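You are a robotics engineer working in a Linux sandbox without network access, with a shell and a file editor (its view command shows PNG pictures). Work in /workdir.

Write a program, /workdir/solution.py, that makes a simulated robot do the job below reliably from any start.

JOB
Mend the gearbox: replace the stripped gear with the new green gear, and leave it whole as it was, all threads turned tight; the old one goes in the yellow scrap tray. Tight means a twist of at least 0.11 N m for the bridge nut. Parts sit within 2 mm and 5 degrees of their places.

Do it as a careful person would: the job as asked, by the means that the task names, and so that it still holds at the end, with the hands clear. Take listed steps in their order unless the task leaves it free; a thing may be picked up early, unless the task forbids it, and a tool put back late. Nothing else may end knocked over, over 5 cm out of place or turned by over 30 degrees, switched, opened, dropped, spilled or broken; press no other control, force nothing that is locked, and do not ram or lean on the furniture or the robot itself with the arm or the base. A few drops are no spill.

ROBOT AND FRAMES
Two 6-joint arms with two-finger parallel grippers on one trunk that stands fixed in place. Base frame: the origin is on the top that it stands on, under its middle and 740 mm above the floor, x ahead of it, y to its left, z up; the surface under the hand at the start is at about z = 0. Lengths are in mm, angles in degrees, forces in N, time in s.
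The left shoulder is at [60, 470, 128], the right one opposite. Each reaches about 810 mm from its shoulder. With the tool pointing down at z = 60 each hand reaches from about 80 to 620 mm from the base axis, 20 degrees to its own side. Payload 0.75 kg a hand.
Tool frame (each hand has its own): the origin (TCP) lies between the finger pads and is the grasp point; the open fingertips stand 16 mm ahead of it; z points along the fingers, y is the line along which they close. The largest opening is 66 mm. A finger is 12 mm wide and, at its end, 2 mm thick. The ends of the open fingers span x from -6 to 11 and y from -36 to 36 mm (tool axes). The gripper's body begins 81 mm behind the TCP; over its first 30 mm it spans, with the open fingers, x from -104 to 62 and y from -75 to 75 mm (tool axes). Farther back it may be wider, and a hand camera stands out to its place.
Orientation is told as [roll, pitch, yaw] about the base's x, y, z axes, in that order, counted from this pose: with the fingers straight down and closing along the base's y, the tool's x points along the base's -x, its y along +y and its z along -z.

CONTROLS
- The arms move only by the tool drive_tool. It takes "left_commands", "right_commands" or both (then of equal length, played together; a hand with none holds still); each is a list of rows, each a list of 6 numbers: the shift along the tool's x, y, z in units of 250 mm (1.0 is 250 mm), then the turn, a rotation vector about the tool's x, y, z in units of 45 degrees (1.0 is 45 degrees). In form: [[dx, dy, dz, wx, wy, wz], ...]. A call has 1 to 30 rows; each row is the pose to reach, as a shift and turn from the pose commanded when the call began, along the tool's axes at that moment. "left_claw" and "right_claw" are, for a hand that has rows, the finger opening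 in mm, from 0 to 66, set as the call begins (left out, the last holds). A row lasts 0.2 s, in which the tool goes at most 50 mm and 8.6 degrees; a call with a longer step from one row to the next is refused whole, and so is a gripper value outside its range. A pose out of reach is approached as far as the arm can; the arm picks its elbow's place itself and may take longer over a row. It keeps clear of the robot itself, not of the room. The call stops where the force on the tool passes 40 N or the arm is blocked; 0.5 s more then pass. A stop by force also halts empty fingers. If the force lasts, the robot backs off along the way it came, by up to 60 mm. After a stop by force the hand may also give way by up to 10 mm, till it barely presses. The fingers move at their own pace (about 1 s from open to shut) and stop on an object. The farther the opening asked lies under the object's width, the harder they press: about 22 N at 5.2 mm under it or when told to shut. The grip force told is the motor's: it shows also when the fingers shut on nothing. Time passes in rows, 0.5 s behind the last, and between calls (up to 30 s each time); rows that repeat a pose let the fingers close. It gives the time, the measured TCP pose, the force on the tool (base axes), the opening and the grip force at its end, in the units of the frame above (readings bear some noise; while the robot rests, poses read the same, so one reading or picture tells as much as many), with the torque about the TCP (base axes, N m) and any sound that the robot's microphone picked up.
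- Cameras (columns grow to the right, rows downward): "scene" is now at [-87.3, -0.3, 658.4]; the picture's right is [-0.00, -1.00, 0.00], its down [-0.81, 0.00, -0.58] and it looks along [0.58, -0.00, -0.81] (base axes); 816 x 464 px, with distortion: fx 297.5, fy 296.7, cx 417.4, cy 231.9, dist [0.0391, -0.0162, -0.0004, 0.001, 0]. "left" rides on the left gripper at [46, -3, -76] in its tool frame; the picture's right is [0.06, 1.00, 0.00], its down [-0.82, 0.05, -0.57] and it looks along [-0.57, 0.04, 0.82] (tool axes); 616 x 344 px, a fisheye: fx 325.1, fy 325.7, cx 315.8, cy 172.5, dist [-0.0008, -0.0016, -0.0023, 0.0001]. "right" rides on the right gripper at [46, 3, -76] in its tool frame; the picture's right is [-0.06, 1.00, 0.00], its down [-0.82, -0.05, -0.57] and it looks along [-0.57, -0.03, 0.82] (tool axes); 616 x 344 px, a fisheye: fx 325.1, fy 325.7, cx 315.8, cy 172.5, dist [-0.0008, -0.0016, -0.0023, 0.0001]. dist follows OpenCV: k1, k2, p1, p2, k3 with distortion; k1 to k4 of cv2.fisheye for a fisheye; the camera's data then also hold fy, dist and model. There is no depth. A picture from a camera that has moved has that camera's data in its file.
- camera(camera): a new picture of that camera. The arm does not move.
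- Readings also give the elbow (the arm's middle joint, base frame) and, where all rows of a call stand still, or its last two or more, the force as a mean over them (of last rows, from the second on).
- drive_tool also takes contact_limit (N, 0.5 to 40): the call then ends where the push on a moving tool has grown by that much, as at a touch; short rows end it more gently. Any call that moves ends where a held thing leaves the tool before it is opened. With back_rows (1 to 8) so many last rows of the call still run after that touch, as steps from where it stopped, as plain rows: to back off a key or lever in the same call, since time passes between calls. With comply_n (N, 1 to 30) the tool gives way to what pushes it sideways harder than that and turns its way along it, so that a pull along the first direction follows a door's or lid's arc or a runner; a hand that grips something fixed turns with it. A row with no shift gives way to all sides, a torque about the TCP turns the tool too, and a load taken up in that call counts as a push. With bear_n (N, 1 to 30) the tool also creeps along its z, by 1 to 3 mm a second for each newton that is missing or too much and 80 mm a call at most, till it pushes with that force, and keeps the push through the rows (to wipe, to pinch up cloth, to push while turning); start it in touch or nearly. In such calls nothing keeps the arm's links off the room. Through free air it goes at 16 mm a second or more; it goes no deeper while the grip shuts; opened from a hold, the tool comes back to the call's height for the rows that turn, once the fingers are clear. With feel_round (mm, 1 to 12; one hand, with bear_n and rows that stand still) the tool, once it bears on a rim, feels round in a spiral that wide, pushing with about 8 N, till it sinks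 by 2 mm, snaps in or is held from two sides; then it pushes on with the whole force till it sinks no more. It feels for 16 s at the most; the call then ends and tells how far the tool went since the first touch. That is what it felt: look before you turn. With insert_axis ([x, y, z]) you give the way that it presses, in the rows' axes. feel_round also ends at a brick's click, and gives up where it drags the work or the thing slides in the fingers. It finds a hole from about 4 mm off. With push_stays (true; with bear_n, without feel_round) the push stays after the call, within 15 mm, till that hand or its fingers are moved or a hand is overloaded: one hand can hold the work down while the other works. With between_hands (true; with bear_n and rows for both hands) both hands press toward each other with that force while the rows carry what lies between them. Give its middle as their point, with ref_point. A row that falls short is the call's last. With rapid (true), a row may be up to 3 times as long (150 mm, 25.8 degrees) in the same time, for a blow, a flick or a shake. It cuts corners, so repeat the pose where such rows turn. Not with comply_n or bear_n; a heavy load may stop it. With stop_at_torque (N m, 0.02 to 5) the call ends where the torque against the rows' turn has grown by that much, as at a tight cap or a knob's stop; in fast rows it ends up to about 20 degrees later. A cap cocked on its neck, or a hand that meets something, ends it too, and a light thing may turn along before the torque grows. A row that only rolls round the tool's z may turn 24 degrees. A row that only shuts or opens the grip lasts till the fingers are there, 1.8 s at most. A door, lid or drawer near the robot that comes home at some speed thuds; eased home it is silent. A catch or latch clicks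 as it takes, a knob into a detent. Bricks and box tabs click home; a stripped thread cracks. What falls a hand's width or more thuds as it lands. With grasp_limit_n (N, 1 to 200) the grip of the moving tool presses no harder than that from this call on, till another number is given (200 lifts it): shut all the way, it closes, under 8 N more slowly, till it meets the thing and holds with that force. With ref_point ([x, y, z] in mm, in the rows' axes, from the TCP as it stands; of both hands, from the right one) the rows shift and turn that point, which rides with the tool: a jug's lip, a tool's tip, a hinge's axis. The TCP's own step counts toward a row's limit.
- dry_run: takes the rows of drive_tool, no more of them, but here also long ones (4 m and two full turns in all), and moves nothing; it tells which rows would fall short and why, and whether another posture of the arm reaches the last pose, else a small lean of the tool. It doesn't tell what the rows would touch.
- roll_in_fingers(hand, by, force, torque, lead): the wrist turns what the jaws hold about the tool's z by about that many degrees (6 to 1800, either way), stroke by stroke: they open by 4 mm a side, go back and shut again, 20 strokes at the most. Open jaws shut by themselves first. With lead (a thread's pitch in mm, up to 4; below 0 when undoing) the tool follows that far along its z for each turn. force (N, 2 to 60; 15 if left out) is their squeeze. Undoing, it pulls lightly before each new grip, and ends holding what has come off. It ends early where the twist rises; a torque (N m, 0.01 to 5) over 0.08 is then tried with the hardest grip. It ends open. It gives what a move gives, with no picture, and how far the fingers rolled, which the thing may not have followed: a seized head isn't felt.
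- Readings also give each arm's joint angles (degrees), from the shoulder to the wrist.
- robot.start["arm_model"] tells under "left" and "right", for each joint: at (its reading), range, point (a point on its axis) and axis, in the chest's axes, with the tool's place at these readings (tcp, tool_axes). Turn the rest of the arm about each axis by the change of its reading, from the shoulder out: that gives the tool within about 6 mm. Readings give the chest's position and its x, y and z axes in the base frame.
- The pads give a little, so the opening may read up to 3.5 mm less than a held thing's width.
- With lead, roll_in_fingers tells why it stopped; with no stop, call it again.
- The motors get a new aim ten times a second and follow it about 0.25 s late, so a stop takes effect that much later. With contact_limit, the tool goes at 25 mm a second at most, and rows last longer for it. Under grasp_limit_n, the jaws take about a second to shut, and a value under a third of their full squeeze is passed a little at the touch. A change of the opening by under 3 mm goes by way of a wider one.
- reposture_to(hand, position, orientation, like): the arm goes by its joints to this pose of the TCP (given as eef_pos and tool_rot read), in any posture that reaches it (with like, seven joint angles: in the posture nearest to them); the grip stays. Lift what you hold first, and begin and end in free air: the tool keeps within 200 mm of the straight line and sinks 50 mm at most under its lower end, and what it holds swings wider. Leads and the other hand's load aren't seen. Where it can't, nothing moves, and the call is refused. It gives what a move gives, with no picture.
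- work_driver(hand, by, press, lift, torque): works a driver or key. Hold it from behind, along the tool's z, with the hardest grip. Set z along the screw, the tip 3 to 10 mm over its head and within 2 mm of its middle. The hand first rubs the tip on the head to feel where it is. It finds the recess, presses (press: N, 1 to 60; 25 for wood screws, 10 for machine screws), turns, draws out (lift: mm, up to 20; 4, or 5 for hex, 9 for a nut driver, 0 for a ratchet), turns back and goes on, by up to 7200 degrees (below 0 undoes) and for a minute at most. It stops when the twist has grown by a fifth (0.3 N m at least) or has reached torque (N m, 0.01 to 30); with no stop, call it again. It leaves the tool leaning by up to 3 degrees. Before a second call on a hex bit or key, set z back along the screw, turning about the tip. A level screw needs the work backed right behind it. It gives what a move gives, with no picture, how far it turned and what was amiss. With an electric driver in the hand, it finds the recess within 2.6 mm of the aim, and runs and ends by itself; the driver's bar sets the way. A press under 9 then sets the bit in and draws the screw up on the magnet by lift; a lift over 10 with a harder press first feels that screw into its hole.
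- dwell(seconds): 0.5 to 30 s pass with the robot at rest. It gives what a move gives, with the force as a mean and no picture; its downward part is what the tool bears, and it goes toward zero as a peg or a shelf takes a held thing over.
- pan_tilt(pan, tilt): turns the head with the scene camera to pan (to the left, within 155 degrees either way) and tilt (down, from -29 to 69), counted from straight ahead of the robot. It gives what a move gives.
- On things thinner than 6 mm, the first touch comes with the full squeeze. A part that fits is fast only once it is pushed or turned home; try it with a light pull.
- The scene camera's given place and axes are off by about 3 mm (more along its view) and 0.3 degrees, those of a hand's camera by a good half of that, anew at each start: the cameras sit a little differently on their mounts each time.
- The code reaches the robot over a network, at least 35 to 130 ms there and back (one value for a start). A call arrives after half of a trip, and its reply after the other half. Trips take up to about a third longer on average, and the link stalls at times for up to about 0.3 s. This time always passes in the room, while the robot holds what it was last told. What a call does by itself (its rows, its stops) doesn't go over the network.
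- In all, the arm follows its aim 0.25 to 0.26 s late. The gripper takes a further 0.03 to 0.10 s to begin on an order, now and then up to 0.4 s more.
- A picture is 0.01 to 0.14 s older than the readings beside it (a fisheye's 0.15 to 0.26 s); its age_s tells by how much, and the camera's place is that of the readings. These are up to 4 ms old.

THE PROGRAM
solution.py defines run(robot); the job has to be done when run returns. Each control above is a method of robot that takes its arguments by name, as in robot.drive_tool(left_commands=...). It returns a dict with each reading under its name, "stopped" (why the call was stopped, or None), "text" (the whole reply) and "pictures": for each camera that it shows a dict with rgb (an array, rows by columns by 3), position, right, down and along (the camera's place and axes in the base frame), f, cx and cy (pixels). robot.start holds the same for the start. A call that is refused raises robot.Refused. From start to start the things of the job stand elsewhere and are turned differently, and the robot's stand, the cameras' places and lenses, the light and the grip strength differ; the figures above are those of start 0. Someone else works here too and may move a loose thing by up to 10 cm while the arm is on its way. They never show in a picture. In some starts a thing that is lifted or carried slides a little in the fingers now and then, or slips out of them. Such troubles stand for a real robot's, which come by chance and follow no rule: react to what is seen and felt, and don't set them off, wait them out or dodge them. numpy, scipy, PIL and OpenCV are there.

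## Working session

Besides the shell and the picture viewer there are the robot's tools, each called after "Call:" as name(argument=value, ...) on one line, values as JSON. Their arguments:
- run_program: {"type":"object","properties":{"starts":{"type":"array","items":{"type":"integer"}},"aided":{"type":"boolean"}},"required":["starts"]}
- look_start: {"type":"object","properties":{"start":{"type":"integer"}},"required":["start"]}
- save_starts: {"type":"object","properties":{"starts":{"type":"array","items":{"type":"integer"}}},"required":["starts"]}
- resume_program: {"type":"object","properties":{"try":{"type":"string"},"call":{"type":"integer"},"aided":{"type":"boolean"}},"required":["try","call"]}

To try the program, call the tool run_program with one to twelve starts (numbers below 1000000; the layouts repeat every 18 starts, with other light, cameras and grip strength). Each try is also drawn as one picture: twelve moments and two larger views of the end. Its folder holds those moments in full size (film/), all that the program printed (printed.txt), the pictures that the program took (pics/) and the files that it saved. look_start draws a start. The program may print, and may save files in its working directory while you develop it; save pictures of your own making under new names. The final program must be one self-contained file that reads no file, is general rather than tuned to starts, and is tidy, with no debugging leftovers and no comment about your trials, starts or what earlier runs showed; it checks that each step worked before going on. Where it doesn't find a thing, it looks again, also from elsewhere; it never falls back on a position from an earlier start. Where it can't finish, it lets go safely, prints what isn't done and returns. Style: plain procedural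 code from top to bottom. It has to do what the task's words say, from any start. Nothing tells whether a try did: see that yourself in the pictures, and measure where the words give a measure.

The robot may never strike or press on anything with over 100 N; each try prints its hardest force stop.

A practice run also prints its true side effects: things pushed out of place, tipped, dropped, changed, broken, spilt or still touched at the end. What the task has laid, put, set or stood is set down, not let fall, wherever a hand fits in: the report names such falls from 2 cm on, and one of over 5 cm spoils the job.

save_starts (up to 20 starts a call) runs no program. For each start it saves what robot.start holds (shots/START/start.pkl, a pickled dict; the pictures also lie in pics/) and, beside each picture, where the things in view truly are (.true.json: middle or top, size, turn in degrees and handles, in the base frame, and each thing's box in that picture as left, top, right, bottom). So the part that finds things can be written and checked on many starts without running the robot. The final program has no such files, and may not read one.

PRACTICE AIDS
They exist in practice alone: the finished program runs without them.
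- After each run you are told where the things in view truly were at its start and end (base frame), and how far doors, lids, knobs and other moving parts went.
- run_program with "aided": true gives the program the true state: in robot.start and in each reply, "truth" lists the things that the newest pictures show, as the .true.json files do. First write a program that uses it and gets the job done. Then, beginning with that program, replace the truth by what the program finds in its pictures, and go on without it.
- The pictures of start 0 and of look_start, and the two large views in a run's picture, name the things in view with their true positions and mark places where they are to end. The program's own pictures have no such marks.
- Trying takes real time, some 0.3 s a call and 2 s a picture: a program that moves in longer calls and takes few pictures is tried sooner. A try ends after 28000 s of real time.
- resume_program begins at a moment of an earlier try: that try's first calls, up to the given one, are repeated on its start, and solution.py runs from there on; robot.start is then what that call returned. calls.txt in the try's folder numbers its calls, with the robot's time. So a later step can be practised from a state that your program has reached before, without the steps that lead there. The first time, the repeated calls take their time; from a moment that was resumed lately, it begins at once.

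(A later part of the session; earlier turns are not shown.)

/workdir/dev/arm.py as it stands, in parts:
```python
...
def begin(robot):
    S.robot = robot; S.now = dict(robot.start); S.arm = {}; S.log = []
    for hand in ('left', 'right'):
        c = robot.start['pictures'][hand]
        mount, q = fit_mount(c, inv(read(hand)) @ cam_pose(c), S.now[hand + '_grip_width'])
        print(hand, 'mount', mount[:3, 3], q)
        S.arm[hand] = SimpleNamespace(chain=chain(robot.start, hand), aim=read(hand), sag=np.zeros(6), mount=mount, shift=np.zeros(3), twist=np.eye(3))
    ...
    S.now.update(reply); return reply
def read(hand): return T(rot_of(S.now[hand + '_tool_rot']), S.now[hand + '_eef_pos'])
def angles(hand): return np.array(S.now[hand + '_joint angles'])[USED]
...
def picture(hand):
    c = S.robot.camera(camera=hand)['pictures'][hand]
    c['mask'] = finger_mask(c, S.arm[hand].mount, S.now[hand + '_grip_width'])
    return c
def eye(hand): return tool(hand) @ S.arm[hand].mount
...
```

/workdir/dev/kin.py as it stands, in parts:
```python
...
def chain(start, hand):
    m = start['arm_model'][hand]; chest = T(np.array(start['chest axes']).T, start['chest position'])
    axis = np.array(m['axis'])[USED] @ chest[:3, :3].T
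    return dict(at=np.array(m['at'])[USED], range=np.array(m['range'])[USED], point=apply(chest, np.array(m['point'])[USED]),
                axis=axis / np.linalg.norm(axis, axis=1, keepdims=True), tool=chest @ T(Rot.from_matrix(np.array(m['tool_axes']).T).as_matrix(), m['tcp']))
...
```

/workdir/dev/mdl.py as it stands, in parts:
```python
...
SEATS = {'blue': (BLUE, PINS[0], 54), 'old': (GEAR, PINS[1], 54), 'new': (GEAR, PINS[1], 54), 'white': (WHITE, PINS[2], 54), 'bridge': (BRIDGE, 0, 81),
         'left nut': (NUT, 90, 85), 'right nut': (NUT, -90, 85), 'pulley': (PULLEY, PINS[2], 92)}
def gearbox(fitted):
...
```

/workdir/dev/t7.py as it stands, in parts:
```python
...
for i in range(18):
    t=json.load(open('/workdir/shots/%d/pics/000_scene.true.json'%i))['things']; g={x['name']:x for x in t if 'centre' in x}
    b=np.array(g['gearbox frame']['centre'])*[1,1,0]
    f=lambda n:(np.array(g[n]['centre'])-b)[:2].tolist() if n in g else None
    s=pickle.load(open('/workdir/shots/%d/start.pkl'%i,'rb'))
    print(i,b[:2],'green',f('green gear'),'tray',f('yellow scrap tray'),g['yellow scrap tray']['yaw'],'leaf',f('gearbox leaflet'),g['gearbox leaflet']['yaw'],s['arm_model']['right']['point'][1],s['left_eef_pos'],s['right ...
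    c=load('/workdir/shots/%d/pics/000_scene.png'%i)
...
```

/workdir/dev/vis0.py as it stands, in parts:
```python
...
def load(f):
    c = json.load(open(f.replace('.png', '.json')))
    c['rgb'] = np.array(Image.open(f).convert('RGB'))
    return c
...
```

View /workdir/pics/m.png

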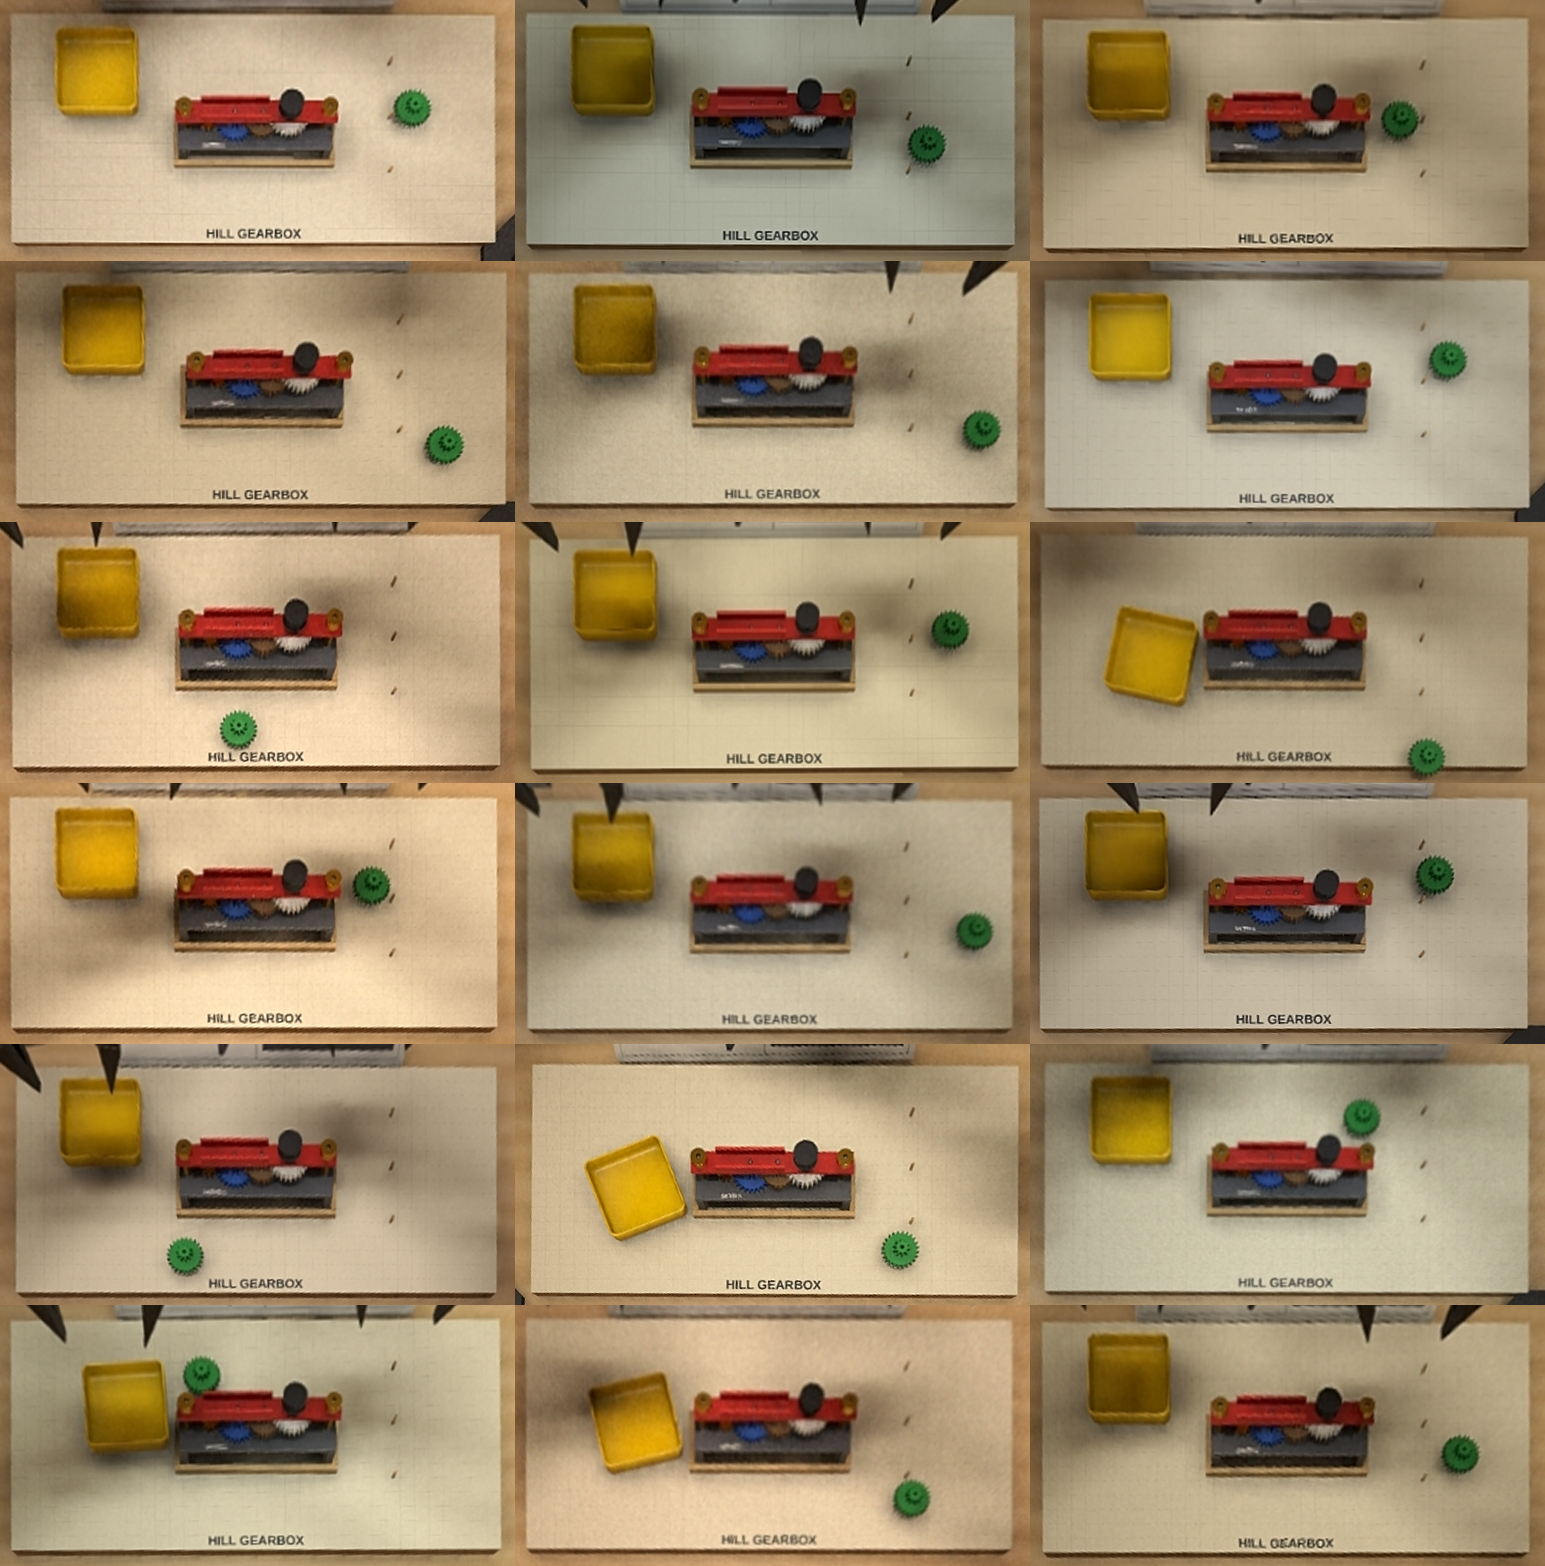

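```bash
mkdir -p /workdir/src; cd /workdir/src; cat > a_base.py <<'EOF'
"""Mend the gearbox: undo the nuts, lift the bridge off, swap the gear, build it up again and scrap the old gear.

Poses are 4 x 4 matrices in mm, angles are in degrees. The gearbox's own frame has its origin on the table under
the gearbox's middle, y toward the motor end and z up. A part's frame has its origin in the middle of its underside.
"""
from types import SimpleNamespace

import cv2
import numpy as np

inv, norm = np.linalg.inv, np.linalg.norm
S = SimpleNamespace()  # what the program knows of the robot and the things


class Setback(Exception):
    """A step did not work out."""


# ---------------------------------------------------------------- poses

def turn(v):
    return cv2.Rodrigues(np.radians(np.array(v, float)))[0]


def rotvec(R):
    return np.degrees(cv2.Rodrigues(np.ascontiguousarray(R))[0].ravel())


def pose(p=(0, 0, 0), R=np.eye(3)):
    M = np.eye(4)
    M[:3, :3], M[:3, 3] = R, p
    return M


def apply(M, P):
    return np.asarray(P, float) @ M[:3, :3].T + M[:3, 3]


def gap(A, B):
    """The shift and turn, in the outer frame's axes, that take A to B."""
    return np.r_[B[:3, 3] - A[:3, 3], rotvec(B[:3, :3] @ A[:3, :3].T)]


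def shifted(M, d):
    return pose(M[:3, 3] + d[:3], turn(d[3:]) @ M[:3, :3])


def raised(M, z):
    return pose((0, 0, z)) @ M


def spun(M, angle):
    return M @ pose(R=turn([0, 0, angle]))


def pointing(roll, pitch, yaw):
    return turn([0, 0, yaw]) @ turn([0, pitch, 0]) @ turn([roll, 0, 0]) @ np.diag([-1., 1, -1])


def from_axes(axes):
    return turn(rotvec(np.array(axes, float).T))


def cross(a, b):
    return a[..., 0] * b[..., 1] - a[..., 1] * b[..., 0]


EOF
cat > b_shapes.py <<'EOF'
# ---------------------------------------------------------------- the things, as stacks of coloured prisms

PALETTE = {'board': (190, 172, 140), 'wood': (160, 125, 80), 'frame': (66, 62, 62), 'red': (150, 32, 24),
           'brass': (135, 92, 24), 'blue': (30, 58, 120), 'green': (30, 90, 36), 'brown': (100, 64, 36),
           'black': (36, 32, 30), 'yellow': (185, 130, 8), 'hole': (12, 14, 10)}
COLOURS = list(PALETTE)


def ring(r, x=0, y=0, n=24):
    t = np.arange(n) * 2 * np.pi / n
    return np.c_[x + r * np.cos(t), y + r * np.sin(t)]


def rect(x0, x1, y0, y1):
    return np.array([[x0, y0], [x1, y0], [x1, y1], [x0, y1]], float)


def wheel():
    tooth = np.array([[21.65, -1.4], [25.7, -.5], [25.7, .5], [21.65, 1.4]])
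    return np.vstack([tooth @ turn([0, 0, 7.5 + 15 * i])[:2, :2].T for i in range(24)])


def prism(colour, z0, z1, *loops, sharp=True):
    """Without a colour, a prism only hides what is behind it. The edges of sharp ones are looked for in pictures."""
    a = np.vstack(loops)
    return SimpleNamespace(colour=COLOURS.index(colour) if colour else -1, z=np.array([z0, z1], float), corner=a,
                           ahead=np.vstack([np.roll(l, -1, 0) - l for l in loops]),
                           behind=np.vstack([l - np.roll(l, 1, 0) for l in loops]),
                           lo=a.min(0), hi=a.max(0), round=len(a) > 8, sharp=sharp and bool(colour))


def gear(colour):
    return [prism(colour, 0, 8, ring(7), sharp=False), prism(colour, 8, 16, wheel()),
            prism(colour, 16, 24, ring(9), sharp=False), prism('hole', 24, 24.05, ring(2.6, n=12))]


def grasp(point, lean):
    """The tool's pose that has a point between its pads, closing along x with the camera toward y."""
    R = turn([lean, 0, 0]) @ pointing(0, 0, -90)
    return pose(np.array(point) - R @ [1 if lean else 0, 0, 9], R)


BOARD_TOP, PLATE_TOP, PILLAR_TOP, PIN_TOP, STUD_TOP = 18, 54, 81, 85, 95
BLUE_Y, GEAR_Y, WHITE_Y, STUD_Y = 27.3, -7.1, -41.5, 90
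BOARD = [prism('board', 0, BOARD_TOP, rect(-145, 175, -340, 340), sharp=False)]
FIXTURES = [prism('wood', 18, 26, rect(-39, 39, -110, 110), rect(-33, 33, -104, 104), sharp=False),
            prism(None, 18, 19, rect(-33, 33, -104, 104)), prism(None, 0, 270, rect(186, 400, -240, 240)),
            *[prism(None, 18, 32, ring(3, x, -190, 12)) for x in (-45, 30, 105)]]
FRAME = [prism('frame', 50, PLATE_TOP, rect(-32, 32, -103, 103)),
         prism('frame', 18, 50, rect(-32, 32, -103, -97), rect(-32, 32, 97, 103)),
         prism(None, PLATE_TOP, 64, ring(12, 0, 62)), prism(None, PLATE_TOP, 62, ring(26, 0, BLUE_Y)),
         prism(None, 62, 70, ring(12, 0, BLUE_Y)),
         *[prism(None, PLATE_TOP, PIN_TOP, ring(2.5, 0, y, 6)) for y in (BLUE_Y, GEAR_Y, WHITE_Y)],
         *[prism('brass', PLATE_TOP, PILLAR_TOP, ring(5.2, 0, y, 12)) for y in (-STUD_Y, STUD_Y)],
         *[prism(None, PILLAR_TOP, STUD_TOP, ring(2.5, 0, y, 6)) for y in (-STUD_Y, STUD_Y)]]
NUT = [prism('brass', 0, 3, ring(5), sharp=False), prism('brass', 3, 12, ring(10), ring(2.6, n=12))]
# The white gear and its pulley come off with the bridge, and then hang lower in it than they sit.
BRIDGE = [prism('red', 0, 4, rect(-13, 13, -102, 102)),
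          prism('red', 4, 14, rect(-13, -10, -18, 68), rect(10, 13, -18, 68)),
          prism(None, 4, 27, ring(15.5, 0, WHITE_Y)), prism(None, -18, -1, ring(26, 0, WHITE_Y)),
          prism(None, -34, -18, ring(7, 0, WHITE_Y))]
PULLEY = [prism('black', 11, 13, ring(15)), prism(None, 0, 11, ring(14.8))]
TRAY_EDGE = np.vstack([ring(10, 45 * x, 45 * y, 12)[np.arange(4) + 3 * i - 12]
                       for i, (x, y) in enumerate([(1, 1), (-1, 1), (-1, -1), (1, -1)])])
TRAY = [prism('yellow', 0, 22, TRAY_EDGE)]
TRAY[0].round = False

SIDE = {'left': 1, 'right': -1}
OTHER = {'left': 'right', 'right': 'left'}
GEAR_WAYS = dict(seat=(0, GEAR_Y, PLATE_TOP), hand='right', grasp=grasp((0, 0, 12), 15), opening=66, width=49,
                 spins=np.arange(0, 360, 15), lying=pose(), middle=12, area=1900)
NUT_WAYS = dict(shape=NUT, colour='brass', grasp=grasp((0, 0, 11), 0), opening=34, width=18.3,
                spins=np.arange(0, 360, 15), lying=pose(), middle=8, area=350)
PARTS = {
    'old gear': SimpleNamespace(shape=gear('brown'), colour='brown', **GEAR_WAYS),
    'new gear': SimpleNamespace(shape=gear('green'), colour='green', **GEAR_WAYS),
    'left nut': SimpleNamespace(seat=(0, STUD_Y, 85), hand='left', **NUT_WAYS),
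    'right nut': SimpleNamespace(seat=(0, -STUD_Y, 85), hand='right', **NUT_WAYS),
    'bridge': SimpleNamespace(shape=BRIDGE, colour='red', seat=(0, 0, PILLAR_TOP), hand='right',
                              grasp=grasp((0, -9, 5), 15), opening=44, width=25.3, spins=[0],
                              lying=pose((0, 0, 18.2), turn([-10.2, 0, 0])), middle=24, area=4600),
    'tray': SimpleNamespace(shape=TRAY, colour='yellow', lying=pose(), middle=12, area=12500)}
# The edge of a finger that the hand's camera sees, from the finger's inner face.
FINGER = np.array([[15.6, 18.65, -20], [8.73, .26, 17], [-1.02, -.13, 16], [-21.93, 5.76, -40]])


def hand_points(width):
    fingers = [(x, side * (width / 2 + y), z)
               for z, x0, x1, thick in ((17, -6, 11, 3), (0, -8, 12, 10), (-20, -15, 16, 19), (-50, -26, 25, 32))
               for x in (x0, (x0 + x1) / 2, x1) for y in (0, thick) for side in (1, -1)]
    rail = [(x, y, -81) for x in (-32, 0, 32) for y in np.linspace(-75, 75, 7)]
    block = [(x, y, z) for x in (-104, -80, -55) for y in (-24, 0, 24) for z in (-81, -125)]
    camera = [(x, y, z) for x in (35, 62) for y in (-14, 14) for z in (-62, -95)]
    return np.array(fingers + rail + block + camera, float)


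def rim_points(p, step):
    """Points along a prism's sides, about a step apart, with the direction of the side at each."""
    length = norm(p.ahead, axis=1)
    n = np.ceil(length / step).astype(int)
    i = np.repeat(np.arange(len(n)), n)
    along = (np.arange(n.sum()) - np.repeat(n.cumsum() - n, n) + .5) / n[i]
    return p.corner[i] + along[:, None] * p.ahead[i], p.ahead[i] / length[i, None]


def underside(shape):
    rims = [(rim_points(p, 8)[0][::max(1, len(p.corner) // 12)], p.z[0]) for p in shape]
    return np.vstack([np.c_[xy, np.full(len(xy), z)] for xy, z in rims])


def clearance(points, things):
    """How far each point is from the things, counting everything under a thing as part of it."""
    least = np.full(points.shape[:-1], 1e3)
    for shape, M in things:
        Q = apply(inv(M), points)
        for p in shape:
            out, half = np.abs(Q[..., :2] - (p.lo + p.hi) / 2), (p.hi - p.lo) / 2
            beside = norm(out, axis=-1) - half[0] if p.round else (out - half).max(-1)
            least = np.minimum(least, np.maximum(beside, Q[..., 2] - p.z[1]))
    return least


EOF
cat > c_vision.py <<'EOF'
# ---------------------------------------------------------------- pictures

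MIX = np.array([[1 / 3, 1 / 3, 1 / 3], [1, -1, 0], [.5, .5, -1]], np.float32)
SPREAD = np.array([.55, .16, .22], np.float32)


def tone(rgb):
    """Brightness, red over green and yellow over blue, all on a log scale."""
    return np.log(np.maximum(np.asarray(rgb, np.float32), 0) + 12) @ MIX.T


TONES = tone(list(PALETTE.values()))


def likeness(tones, colour):
    return 1 / (1 + (((tones - TONES[colour]) / SPREAD) ** 2).sum(-1) / 3)


def camera_pose(c):
    return pose(c['position'], from_axes([c['right'], c['down'], c['along']]))


def project(c, P):
    k = c['dist']
    x, y, z = P[..., 0], P[..., 1], P[..., 2]
    if c['model'] == 'fisheye':
        r = np.hypot(x, y) + 1e-9
        a = np.arctan2(r, z)
        q = np.minimum(a, 1.4) ** 2
        s = a * (1 + q * (k[0] + q * (k[1] + q * (k[2] + q * k[3])))) / r
        x, y = x * s, y * s
    else:
        x, y = x / np.maximum(z, 1e-3), y / np.maximum(z, 1e-3)
        q = np.minimum(x * x + y * y, 3.)
        s = 1 + q * (k[0] + q * (k[1] + q * k[4]))
        x, y = x * s + 2 * k[2] * x * y + k[3] * (q + 2 * x * x), y * s + k[2] * (q + 2 * y * y) + 2 * k[3] * x * y
    return np.stack([c['cx'] + c['f'] * x, c['cy'] + c['fy'] * y], -1)


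def rays(c, uv):
    m = (uv - [c['cx'], c['cy']]) / [c['f'], c['fy']]
    for _ in range(5):
        a = norm(m, axis=-1, keepdims=True) + 1e-9
        d = np.c_[m / a * np.sin(a), np.cos(a)] if c['model'] == 'fisheye' else np.c_[m, np.ones(len(m))]
        m = m + (uv - project(c, d)) / [c['f'], c['fy']]
    return d / norm(d, axis=-1, keepdims=True)


def sample(image, uv):
    u, v = np.moveaxis(uv, -1, 0).astype(np.float32)
    return cv2.remap(image, u, v, cv2.INTER_CUBIC, borderMode=cv2.BORDER_REPLICATE)


def in_view(c, uv):
    h, w = c['hidden'].shape
    u, v = np.moveaxis(uv, -1, 0)
    inside = (u > 4) & (u < w - 5) & (v > 4) & (v < h - 5)
    return inside & ~c['hidden'][v.clip(0, h - 1).astype(int), u.clip(0, w - 1).astype(int)]


def develop(c, gain=1.):
    c['soft'] = cv2.GaussianBlur(c['rgb'].astype(np.float32), (0, 0), .7) * np.float32(gain)
    c['tone'] = tone(c['soft'])
    c.setdefault('hidden', np.zeros(c['rgb'].shape[:2], bool))


def board_gain(c, things):
    """The gains that give the lit part of the board its known colour; None if little of the board shows."""
    h, w = c['hidden'].shape
    uv = np.mgrid[8:w:16, 8:h:16].reshape(2, -1).T
    uv = uv[in_view(c, uv)]
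    uv = uv[cast(things, rays(c, uv))[1] == COLOURS.index('board')]
    if len(uv) < 30:
        return None
    rgb = c['rgb'][uv[:, 1], uv[:, 0]].astype(float)
    return np.array(PALETTE['board']) / np.median(rgb[rgb.sum(1) >= np.median(rgb.sum(1))], axis=0).clip(20)


def finger_mask(c, mount, width):
    mask = np.zeros(c['rgb'].shape[:2], np.uint8)
    rim = np.vstack([[[25, 150, -47], [25, 15, -47], [21, 26, -42]], FINGER[1:], [[-29, 8, -58], [-29, 150, -58]]])
    rim = np.vstack([np.linspace(a, b, 8) for a, b in zip(rim, np.roll(rim, -1, 0))])
    for side in (1, -1):
        uv = project(c, apply(inv(mount), (rim + [0, width / 2, 0]) * [1, side, 1]))
        cv2.fillPoly(mask, [np.rint(uv).astype(np.int32)], 1)
    return cv2.dilate(mask, np.ones((9, 9))) > 0


def cast(things, D):
    """Depth, colour and prism number of what each ray meets. Things are (shape, pose in the camera's frame)."""
    depth, colour, owner = np.full(len(D), 1e9), np.full(len(D), -1), np.full(len(D), -1)
    number = -1
    for shape, M in things:
        o, d = inv(M)[:3, 3], D @ M[:3, :3]
        dz = np.where(np.abs(d[:, 2]) < 1e-6, 1e-6, d[:, 2])
        for p in shape:
            number += 1
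            t = (p.z - o[2]) / dz[:, None]
            enter, leave = np.maximum(t.min(1), 0), t.max(1)
            A, B = o[:2] + d[:, :2] * enter[:, None], o[:2] + d[:, :2] * leave[:, None]
            i = np.flatnonzero((leave > 0) & (enter < depth)
                               & (np.minimum(A, B) < p.hi).all(1) & (np.maximum(A, B) > p.lo).all(1))
            w, across = p.corner - o[:2], cross(d[i, None, :2], p.ahead) + 1e-12
            t, s = cross(w, p.ahead) / across, cross(w, d[i, None, :2]) / across
            met = (s >= 0) & (s < 1) & (t > enter[i, None])
            hit = np.where(met.sum(1) % 2 == 1, enter[i], np.where(met, t, 1e9).min(1))
            ok = (hit <= leave[i]) & (hit < depth[i])
            depth[i[ok]], colour[i[ok]], owner[i[ok]] = hit[ok], p.colour, number
    return depth, colour, owner


def outline(shape, M, step=2.):
    """Points on the rims and upright contours of a shape, with their directions and prism numbers."""
    o = inv(M)[:2, 3]
    rows = []
    for number, p in enumerate(shape):
        if p.sharp:
            xy, direction = rim_points(p, step)
            rows += [np.c_[xy, np.full(len(xy), z), direction, np.tile([0, number], (len(xy), 1))]
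                     for z in p.z[int(p.z[1] - p.z[0] < 1):]]
            xy = p.corner[cross(p.corner - o, p.ahead) * cross(p.corner - o, p.behind) < 0]
            rows += [np.c_[xy, np.tile([z, 0, 0, 1, number], (len(xy), 1))] for z in np.arange(p.z[0] + 1, p.z[1], step)]
    rows = np.vstack(rows)
    return rows[:, :3], rows[:, 3:6], rows[:, 6]


def drawn(c, M, P, D):
    """Where edge points fall in the picture, and the edges' normals there."""
    uv = project(c, apply(M, P))
    t = project(c, apply(M, P + .1 * D)) - uv
    return uv, np.c_[-t[:, 1], t[:, 0]] / (norm(t, axis=1, keepdims=True) + 1e-9)


def visible(c, shape, M, others):
    """The edge points that should show between two known colours, with their directions and those colours."""
    P, D, number = outline(shape, M)
    uv, n = drawn(c, M, P, D)
    ok = in_view(c, uv) & (apply(M, P)[:, 2] > 10)
    P, D, number, uv, n = P[ok], D[ok], number[ok], uv[ok], n[ok]
    beside = (uv + np.array([-2.5, -.3, .3, 2.5])[:, None, None] * n).reshape(-1, 2)
    depth, colour, owner = (a.reshape(4, -1) for a in cast([(shape, M)] + others, rays(c, beside)))
    own = ((owner[1:3] == number) & (np.abs(depth[1:3] - norm(apply(M, P), axis=1)) < 3)).any(0)
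    ok = own & (colour[1] != colour[2]) & (colour[0] == colour[1]) & (colour[2] == colour[3]) & (colour.min(0) >= 0)
    return P[ok], D[ok], colour[1, ok], colour[2, ok]


def halfway(profiles, j):
    """Where, in half pixels from j, each profile is halfway through its step."""
    window = profiles[np.arange(len(j))[:, None], j[:, None] + np.arange(-4, 5)]
    step = window[:, -1:] - window[:, :1]
    done = ((window - window[:, :1]) * step).sum(-1) / ((step * step).sum(-1) + 1e-6)
    return 4.5 - done.clip(0, 1).sum(1)


def find_edges(c, uv, n, A, B, reach):
    """Along each normal, the offset of the best step from colour A to colour B, and how much it counts."""
    s = np.arange(-reach - 3, reach + 3.1, .5)
    rgb = sample(c['soft'], uv[:, None] + s[:, None] * n[:, None])
    t = tone(rgb)
    way = (TONES[B] - TONES[A]) / SPREAD ** 2
    way /= norm(way * SPREAD, axis=1, keepdims=True)
    g = ((t[:, 2:] - t[:, :-2]) * way[:, None]).sum(-1)[:, 4:-4]
    peak = (g[:, 1:-1] >= g[:, :-2]) & (g[:, 1:-1] > g[:, 2:])
    score = peak * g[:, 1:-1].clip(0, .6) * likeness(t[:, 2:-10], A[:, None]) * likeness(t[:, 10:-2], B[:, None])
    score /= 1 + (s[6:-6] / reach) ** 2
    j, best = score.argmax(1) + 6, score.max(1)
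    return s[j] + halfway(rgb, j) / 2, (best / .12).clip(0, 1) * (best > .02)


def nudged(M, x, pivot):
    R = turn(x[3:])
    return M @ pose(pivot + x[:3] - R @ pivot, R)


def align(c, M, M0, P, uv, n, offset, weight, reach, slack, pivot):
    """Move M so that its edge points meet the found edges, staying within about slack of M0."""
    D = inv(M0) @ M
    moved = np.r_[apply(D, pivot) - pivot, rotvec(D[:3, :3])]
    J = np.stack([((project(c, apply(nudged(M, e, pivot), P)) - uv) * n).sum(1) * 100 for e in np.eye(6) / 100], 1)
    hold, x = 1 / np.array(slack, float) ** 2, np.zeros(6)
    for scale in reach * np.array([1, .6, .4, .3, .25]):
        w = weight / (1 + ((offset - J @ x) / scale) ** 2) ** 2 / 4
        x = np.linalg.solve(J.T @ (w[:, None] * J) + np.diag(hold), J.T @ (w * offset) - hold * moved)
    return nudged(M, x, pivot), (np.abs(offset - J @ x) < 1) & (weight > 0)


def slide(c, shape, M, others, reach):
    """Slide a shape over the picture to where its edges have their colours; gives a score and the pose."""
    P, D, A, B = visible(c, shape, M, others)
    if len(P) < 10:
        return 0, M
    P, D, A, B = (a[::1 + len(P) // 200] for a in (P, D, A, B))
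    uv, n = drawn(c, M, P, D)
    maps = c.setdefault('maps', {})
    for colour in set(A) | set(B):
        if colour not in maps:
            maps[colour] = np.pad(likeness(c['tone'], colour) * ~c['hidden'], 90)
    total = 0
    for a, b, ka, kb in zip(np.rint(uv - 2 * n).astype(int) + 90, np.rint(uv + 2 * n).astype(int) + 90, A, B):
        a, b = (np.s_[v - reach:v + reach + 1, u - reach:u + reach + 1] for u, v in (a, b))
        total = total + np.maximum(maps[ka][a] * maps[kb][b] - maps[kb][a] * maps[ka][b], 0)
    total = cv2.GaussianBlur(total / (len(P) + 5), (0, 0), 1)
    v, u = np.unravel_index(total.argmax(), total.shape)
    a, b = rays(c, np.median(uv, 0) + [[0, 0], [u - reach, v - reach]])
    return total.max(), pose(R=turn(np.degrees(np.cross(a, b)))) @ M


def track(c, shape, guesses, others, slack, search=0, pivot=np.zeros(3)):
    """Fit a shape to the picture from the best of the guesses; gives its pose, and the share and count of edges met."""
    M0 = M = guesses[0]
    if search:
        _, M, M0 = max((slide(c, shape, G, others, search) + (G,) for G in guesses), key=lambda found: found[0])
    for i, reach in enumerate((8, 6, 4, 3, 2)):
        if i % 2 == 0:
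            P, D, A, B = visible(c, shape, M, others)
        if len(P) < 10:
            return M0, 0, 0
        uv, n = drawn(c, M, P, D)
        offset, weight = find_edges(c, uv, n, A, B, reach)
        M, met = align(c, M, M0, P, uv, n, offset, weight, reach, slack, pivot)
    return M, met.mean(), met.sum()


def fit_mount(c, mount, width):
    """The hand camera's pose in the tool's frame, from the dark fingers' edges in its picture."""
    P, D = [], []
    spans = np.linspace(.35, .95, 12), np.linspace(.2, .8, 5), np.linspace(.04, .9, 20)
    for side in (1, -1):
        corners = (FINGER + [0, width / 2, 0]) * [1, side, 1]
        for a, b, t in zip(corners, corners[1:], spans):
            P.append(a + t[:, None] * (b - a))
            D.append(np.tile(side * (b - a) / norm(b - a), (len(t), 1)))
    P, D, M = np.vstack(P), np.vstack(D), inv(mount)
    grey = c['soft'].mean(-1)
    for reach in (25, 18, 12, 8, 5, 3, 3):
        uv, n = drawn(c, M, P, D)
        s = np.arange(-reach - 3, reach + 3.1, .5)
        profiles = sample(grey, uv[:, None] + s[:, None] * n[:, None]).clip(0)
        rise = np.log((profiles[:, 2:] + 12) / (profiles[:, :-2] + 12))[:, 5:-5]
        j = rise.argmax(1) + 6
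        M, met = align(c, M, inv(mount), P, uv, n, s[j] + halfway(profiles[..., None], j) / 2, 4. * (rise.max(1) > .12),
                       reach * .6, (1.5, 1.5, 1.5, .1, .1, .1), mount[:3, 3])
    return inv(M) if met.mean() > .6 else mount


def patches(c, eye, colour, z, area):
    """The patches of a colour in a view from above of the plane at height z, each as an array of its points."""
    step = 2.
    grid = np.mgrid[area[0]:area[1]:step, area[2]:area[3]:step, z:z + 1].transpose(1, 2, 3, 0)[:, :, 0]
    uv = project(c, apply(inv(eye), grid))
    tones = sample(c['tone'], uv)
    alike = np.stack([likeness(tones, k) for k in range(len(COLOURS))])
    mine = alike[COLOURS.index(colour)]
    mask = in_view(c, uv) & (mine > .35) & (mine > .9 * alike.max(0))
    mask = cv2.morphologyEx(mask.astype(np.uint8), cv2.MORPH_OPEN, np.ones((2, 2)), anchor=(0, 0))
    count, labels = cv2.connectedComponents(cv2.dilate(mask, np.ones((5, 5))))
    found = [grid[(labels == k) & (mask > 0)] for k in range(1, count)]
    return [points for points in found if len(points) > 12]


def box_round(points):
    """The middle of the least rectangle round some points, and the turn that takes y to its long side."""
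    middle, (a, b), angle = cv2.minAreaRect(points[:, :2].astype(np.float32))
    return np.array(middle), (angle + (90 if a > b else 0) + 90) % 180 - 90


EOF
cat > ../dev/t8.py <<'EOF'
import json,pickle,time,sys
from PIL import Image
for f in ('a_base','b_shapes','c_vision'): exec(open('/workdir/src/%s.py'%f).read())
np.set_printoptions(precision=2,suppress=True,linewidth=200)
for i in range(18):
    s=pickle.load(open('/workdir/shots/%d/start.pkl'%i,'rb')); c=s['pictures']['scene']; t0=time.time()
    t=json.load(open('/workdir/shots/%d/pics/000_scene.true.json'%i))['things']; g={x['name']:np.array(x['centre']) for x in t if 'centre' in x}
    develop(c); E=camera_pose(c); best=[]
    P=patches(c,E,'red',85,(120,560,-350,350))
    for p in sorted(P,key=len)[-4:]:
        near=np.vstack([q for q in P if abs(q[:,0].mean()-p[:,0].mean())<25 and abs(q[:,1].mean()-p[:,1].mean())<150])
        mid,yaw=box_round(near); B=pose((*mid,0),turn([0,0,yaw]))
        things=[(FRAME+FIXTURES+BOARD,inv(E)@B)]
        gain=board_gain(c,things); d=dict(c); d.pop('maps',0); develop(d,1 if gain is None else gain)
        from copy import copy
        sh=FRAME+FIXTURES+BOARD+[SimpleNamespace(**{**vars(p),'z':p.z+81}) for p in BRIDGE]
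        M,share,n=track(d,sh,[inv(E)@B],[],(20,20,3,.4,.4,5),8)
        best.append((n*share,share,n,E@M,d,mid,yaw))
    best.sort(key=lambda b:-b[0]); _,share,n,B,d,mid,yaw=best[0]
    out='%d %.2f %d next %d err %s yaw %.1f rough %s'%(i,share,n,best[1][0] if len(best)>1 else 0,(B[:3,3]-g['gearbox frame']*[1,1,0]).round(1),rotvec(B[:3,:3])[2],(mid-g['gearbox frame'][:2]).round())
    for name,tn in (('new gear','green gear'),('tray','yellow scrap tray')):
        part=PARTS[name]; P=patches(d,inv(B)@E,part.colour,18+part.middle,(-200,180,-400,400))
        out+=' | '+' '.join('%d%s'%(len(p)*4,(box_round(p)[0]-(g[tn]-g['gearbox frame'])[:2]).round()) for p in sorted(P,key=len)[::-1][:3])
    for h in ('left','right'):
        k=s['pictures'][h]; develop(k); R=pose(s[h+'_eef_pos'],pointing(*s[h+'_tool_rot'])); m0=inv(R)@camera_pose(k); m=fit_mount(k,m0,s[h+'_grip_width']); out+=' %s'%gap(m0,m)[:3].round(1)
    print(out,'%.1f'%(time.time()-t0))
EOF
python3 ../dev/t8.py
```

```text
0 0.79 148 next 116 err [ 4.1  5.5 -0.1] yaw 0.7 rough [3. 3.] | 1344[-3. -2.] | 8512[ 8. -1.] [-0.   0.5  1. ] [-0.8  0.1  0.1] 1.0
1 0.83 177 next 146 err [3.3 2.4 0.8] yaw 0.3 rough [4. 1.] | 1560[-3. -3.] | 9380[8. 1.] [ 0.8  1.4 -0.9] [ 0.4 -1.6  0.7] 0.5
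2 0.79 158 next 125 err [-2.4  2.6 -0. ] yaw 0.6 rough [-2.  0.] | 1304[-1. -3.] | 9116[ 8. -2.] [-1.4  0.1  1.4] [ 0.9  1.3 -1. ] 0.9
3 0.73 133 next 96 err [ 5.8 -5.  -0.1] yaw 0.7 rough [ 5. -6.] | 1520[-5. -3.] | 7892[-1.  1.] 96[ 55. -33.] [-0.9  0.   0.1] [-0.9 -2.  -1.7] 0.9
4 0.74 159 next 117 err [ 5.8 -0.1 -0. ] yaw 1.2 rough [5. 4.] | 1496[-6. -4.] | 8680[ 8. -1.] [ 1.6  1.  -1.9] [ 2.5 -1.5 -1.8] 0.9
5 0.77 161 next 124 err [-1.1  1.5 -0.5] yaw 0.7 rough [-2. -2.] | 1404[-4. -3.] | 8348[ 6. -2.] [-0.6  1.   2.3] [-0.8 -0.3 -0.8] 0.9
6 0.79 168 next 131 err [3.4 2.4 0.3] yaw 1.0 rough [3. 0.] | 1292[0. 0.] | 8144[ 9. -1.] [-0.1  0.1  1. ] [ 1.1 -0.2 -1.2] 0.9
7 0.78 160 next 125 err [ 0.5 -1.7 -0. ] yaw 1.2 rough [-0. -4.] | 1324[-3. -5.] | 10104[5. 0.] [ 0.7  2.8 -1.8] [-2.1 -1.3 -0.5] 0.9
8 0.77 150 next 115 err [ 3.3  4.4 -0.3] yaw 0.4 rough [2. 7.] | 1300[-3. -2.] | 9912[ 6. -1.] [-0.1  2.2 -1.2] [-1.3 -0.4  1.5] 0.9
9 0.82 173 next 141 err [2.5 4.2 0.3] yaw 0.9 rough [3. 1.] | 1236[-3. -4.] | 9872[ 7. -1.] [-0.1 -2.1 -2. ] [ 2.1 -0.   1.7] 0.9
10 0.74 131 next 96 err [-0.2  4.5 -0.1] yaw 0.7 rough [1. 3.] | 1212[-3. -2.] | 8112[ 6. -2.] [ 0.5 -0.2  0.3] [-1.   0.3 -2. ] 0.7
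11 0.86 202 next 174 err [1.2 5.7 1.6] yaw 0.3 rough [1. 3.] | 1456[-2. -4.] | 8104[ 7. -1.] [0.1 1.8 1.9] [-0.2 -2.4  0.2] 0.9
12 0.76 155 next 117 err [-5.4  3.6 -0.4] yaw 0.4 rough [-6.  1.] | 1328[ 2. -3.] | 8512[ 2. -4.] 256[ 51. -42.] [ 1.2 -0.8 -0.3] [-0.6  1.3  3.2] 0.9
13 0.79 157 next 123 err [-4.1 -2.7 -0.1] yaw 0.0 rough [-6. -5.] | 1296[-1. -2.] | 7728[4. 1.] [-0.2  1.1 -0.4] [ 1.9  1.1 -3.4] 0.9
14 0.76 175 next 133 err [-3.   2.1 -1.3] yaw 0.5 rough [-4.  6.] | 1376[ 0. -4.] | 6832[-2. -2.] 100[55. 24.] [ 0.5 -2.   0.4] [1.8 1.1 1.9] 0.9
15 0.71 151 next 107 err [2.8 1.9 0.3] yaw 1.2 rough [4. 7.] | 1372[ 2. -2.] | 8076[8. 0.] [-0.5  0.1  0. ] [-2.9  0.6  0.3] 0.9
16 0.77 159 next 122 err [2.5 4.4 0. ] yaw 0.3 rough [2. 9.] | 1284[-1. -1.] | 7152[ 7. -1.] [0.6 0.2 0.4] [-1.7  2.8  3.2] 0.7
17 0.81 166 next 134 err [-1.6  1.8  0.6] yaw 0.7 rough [-1.  5.] | 1328[-4. -2.] | 9000[10.  0.] [-1.3 -1.7  0.5] [0.1 0.9 0.2] 0.9
```

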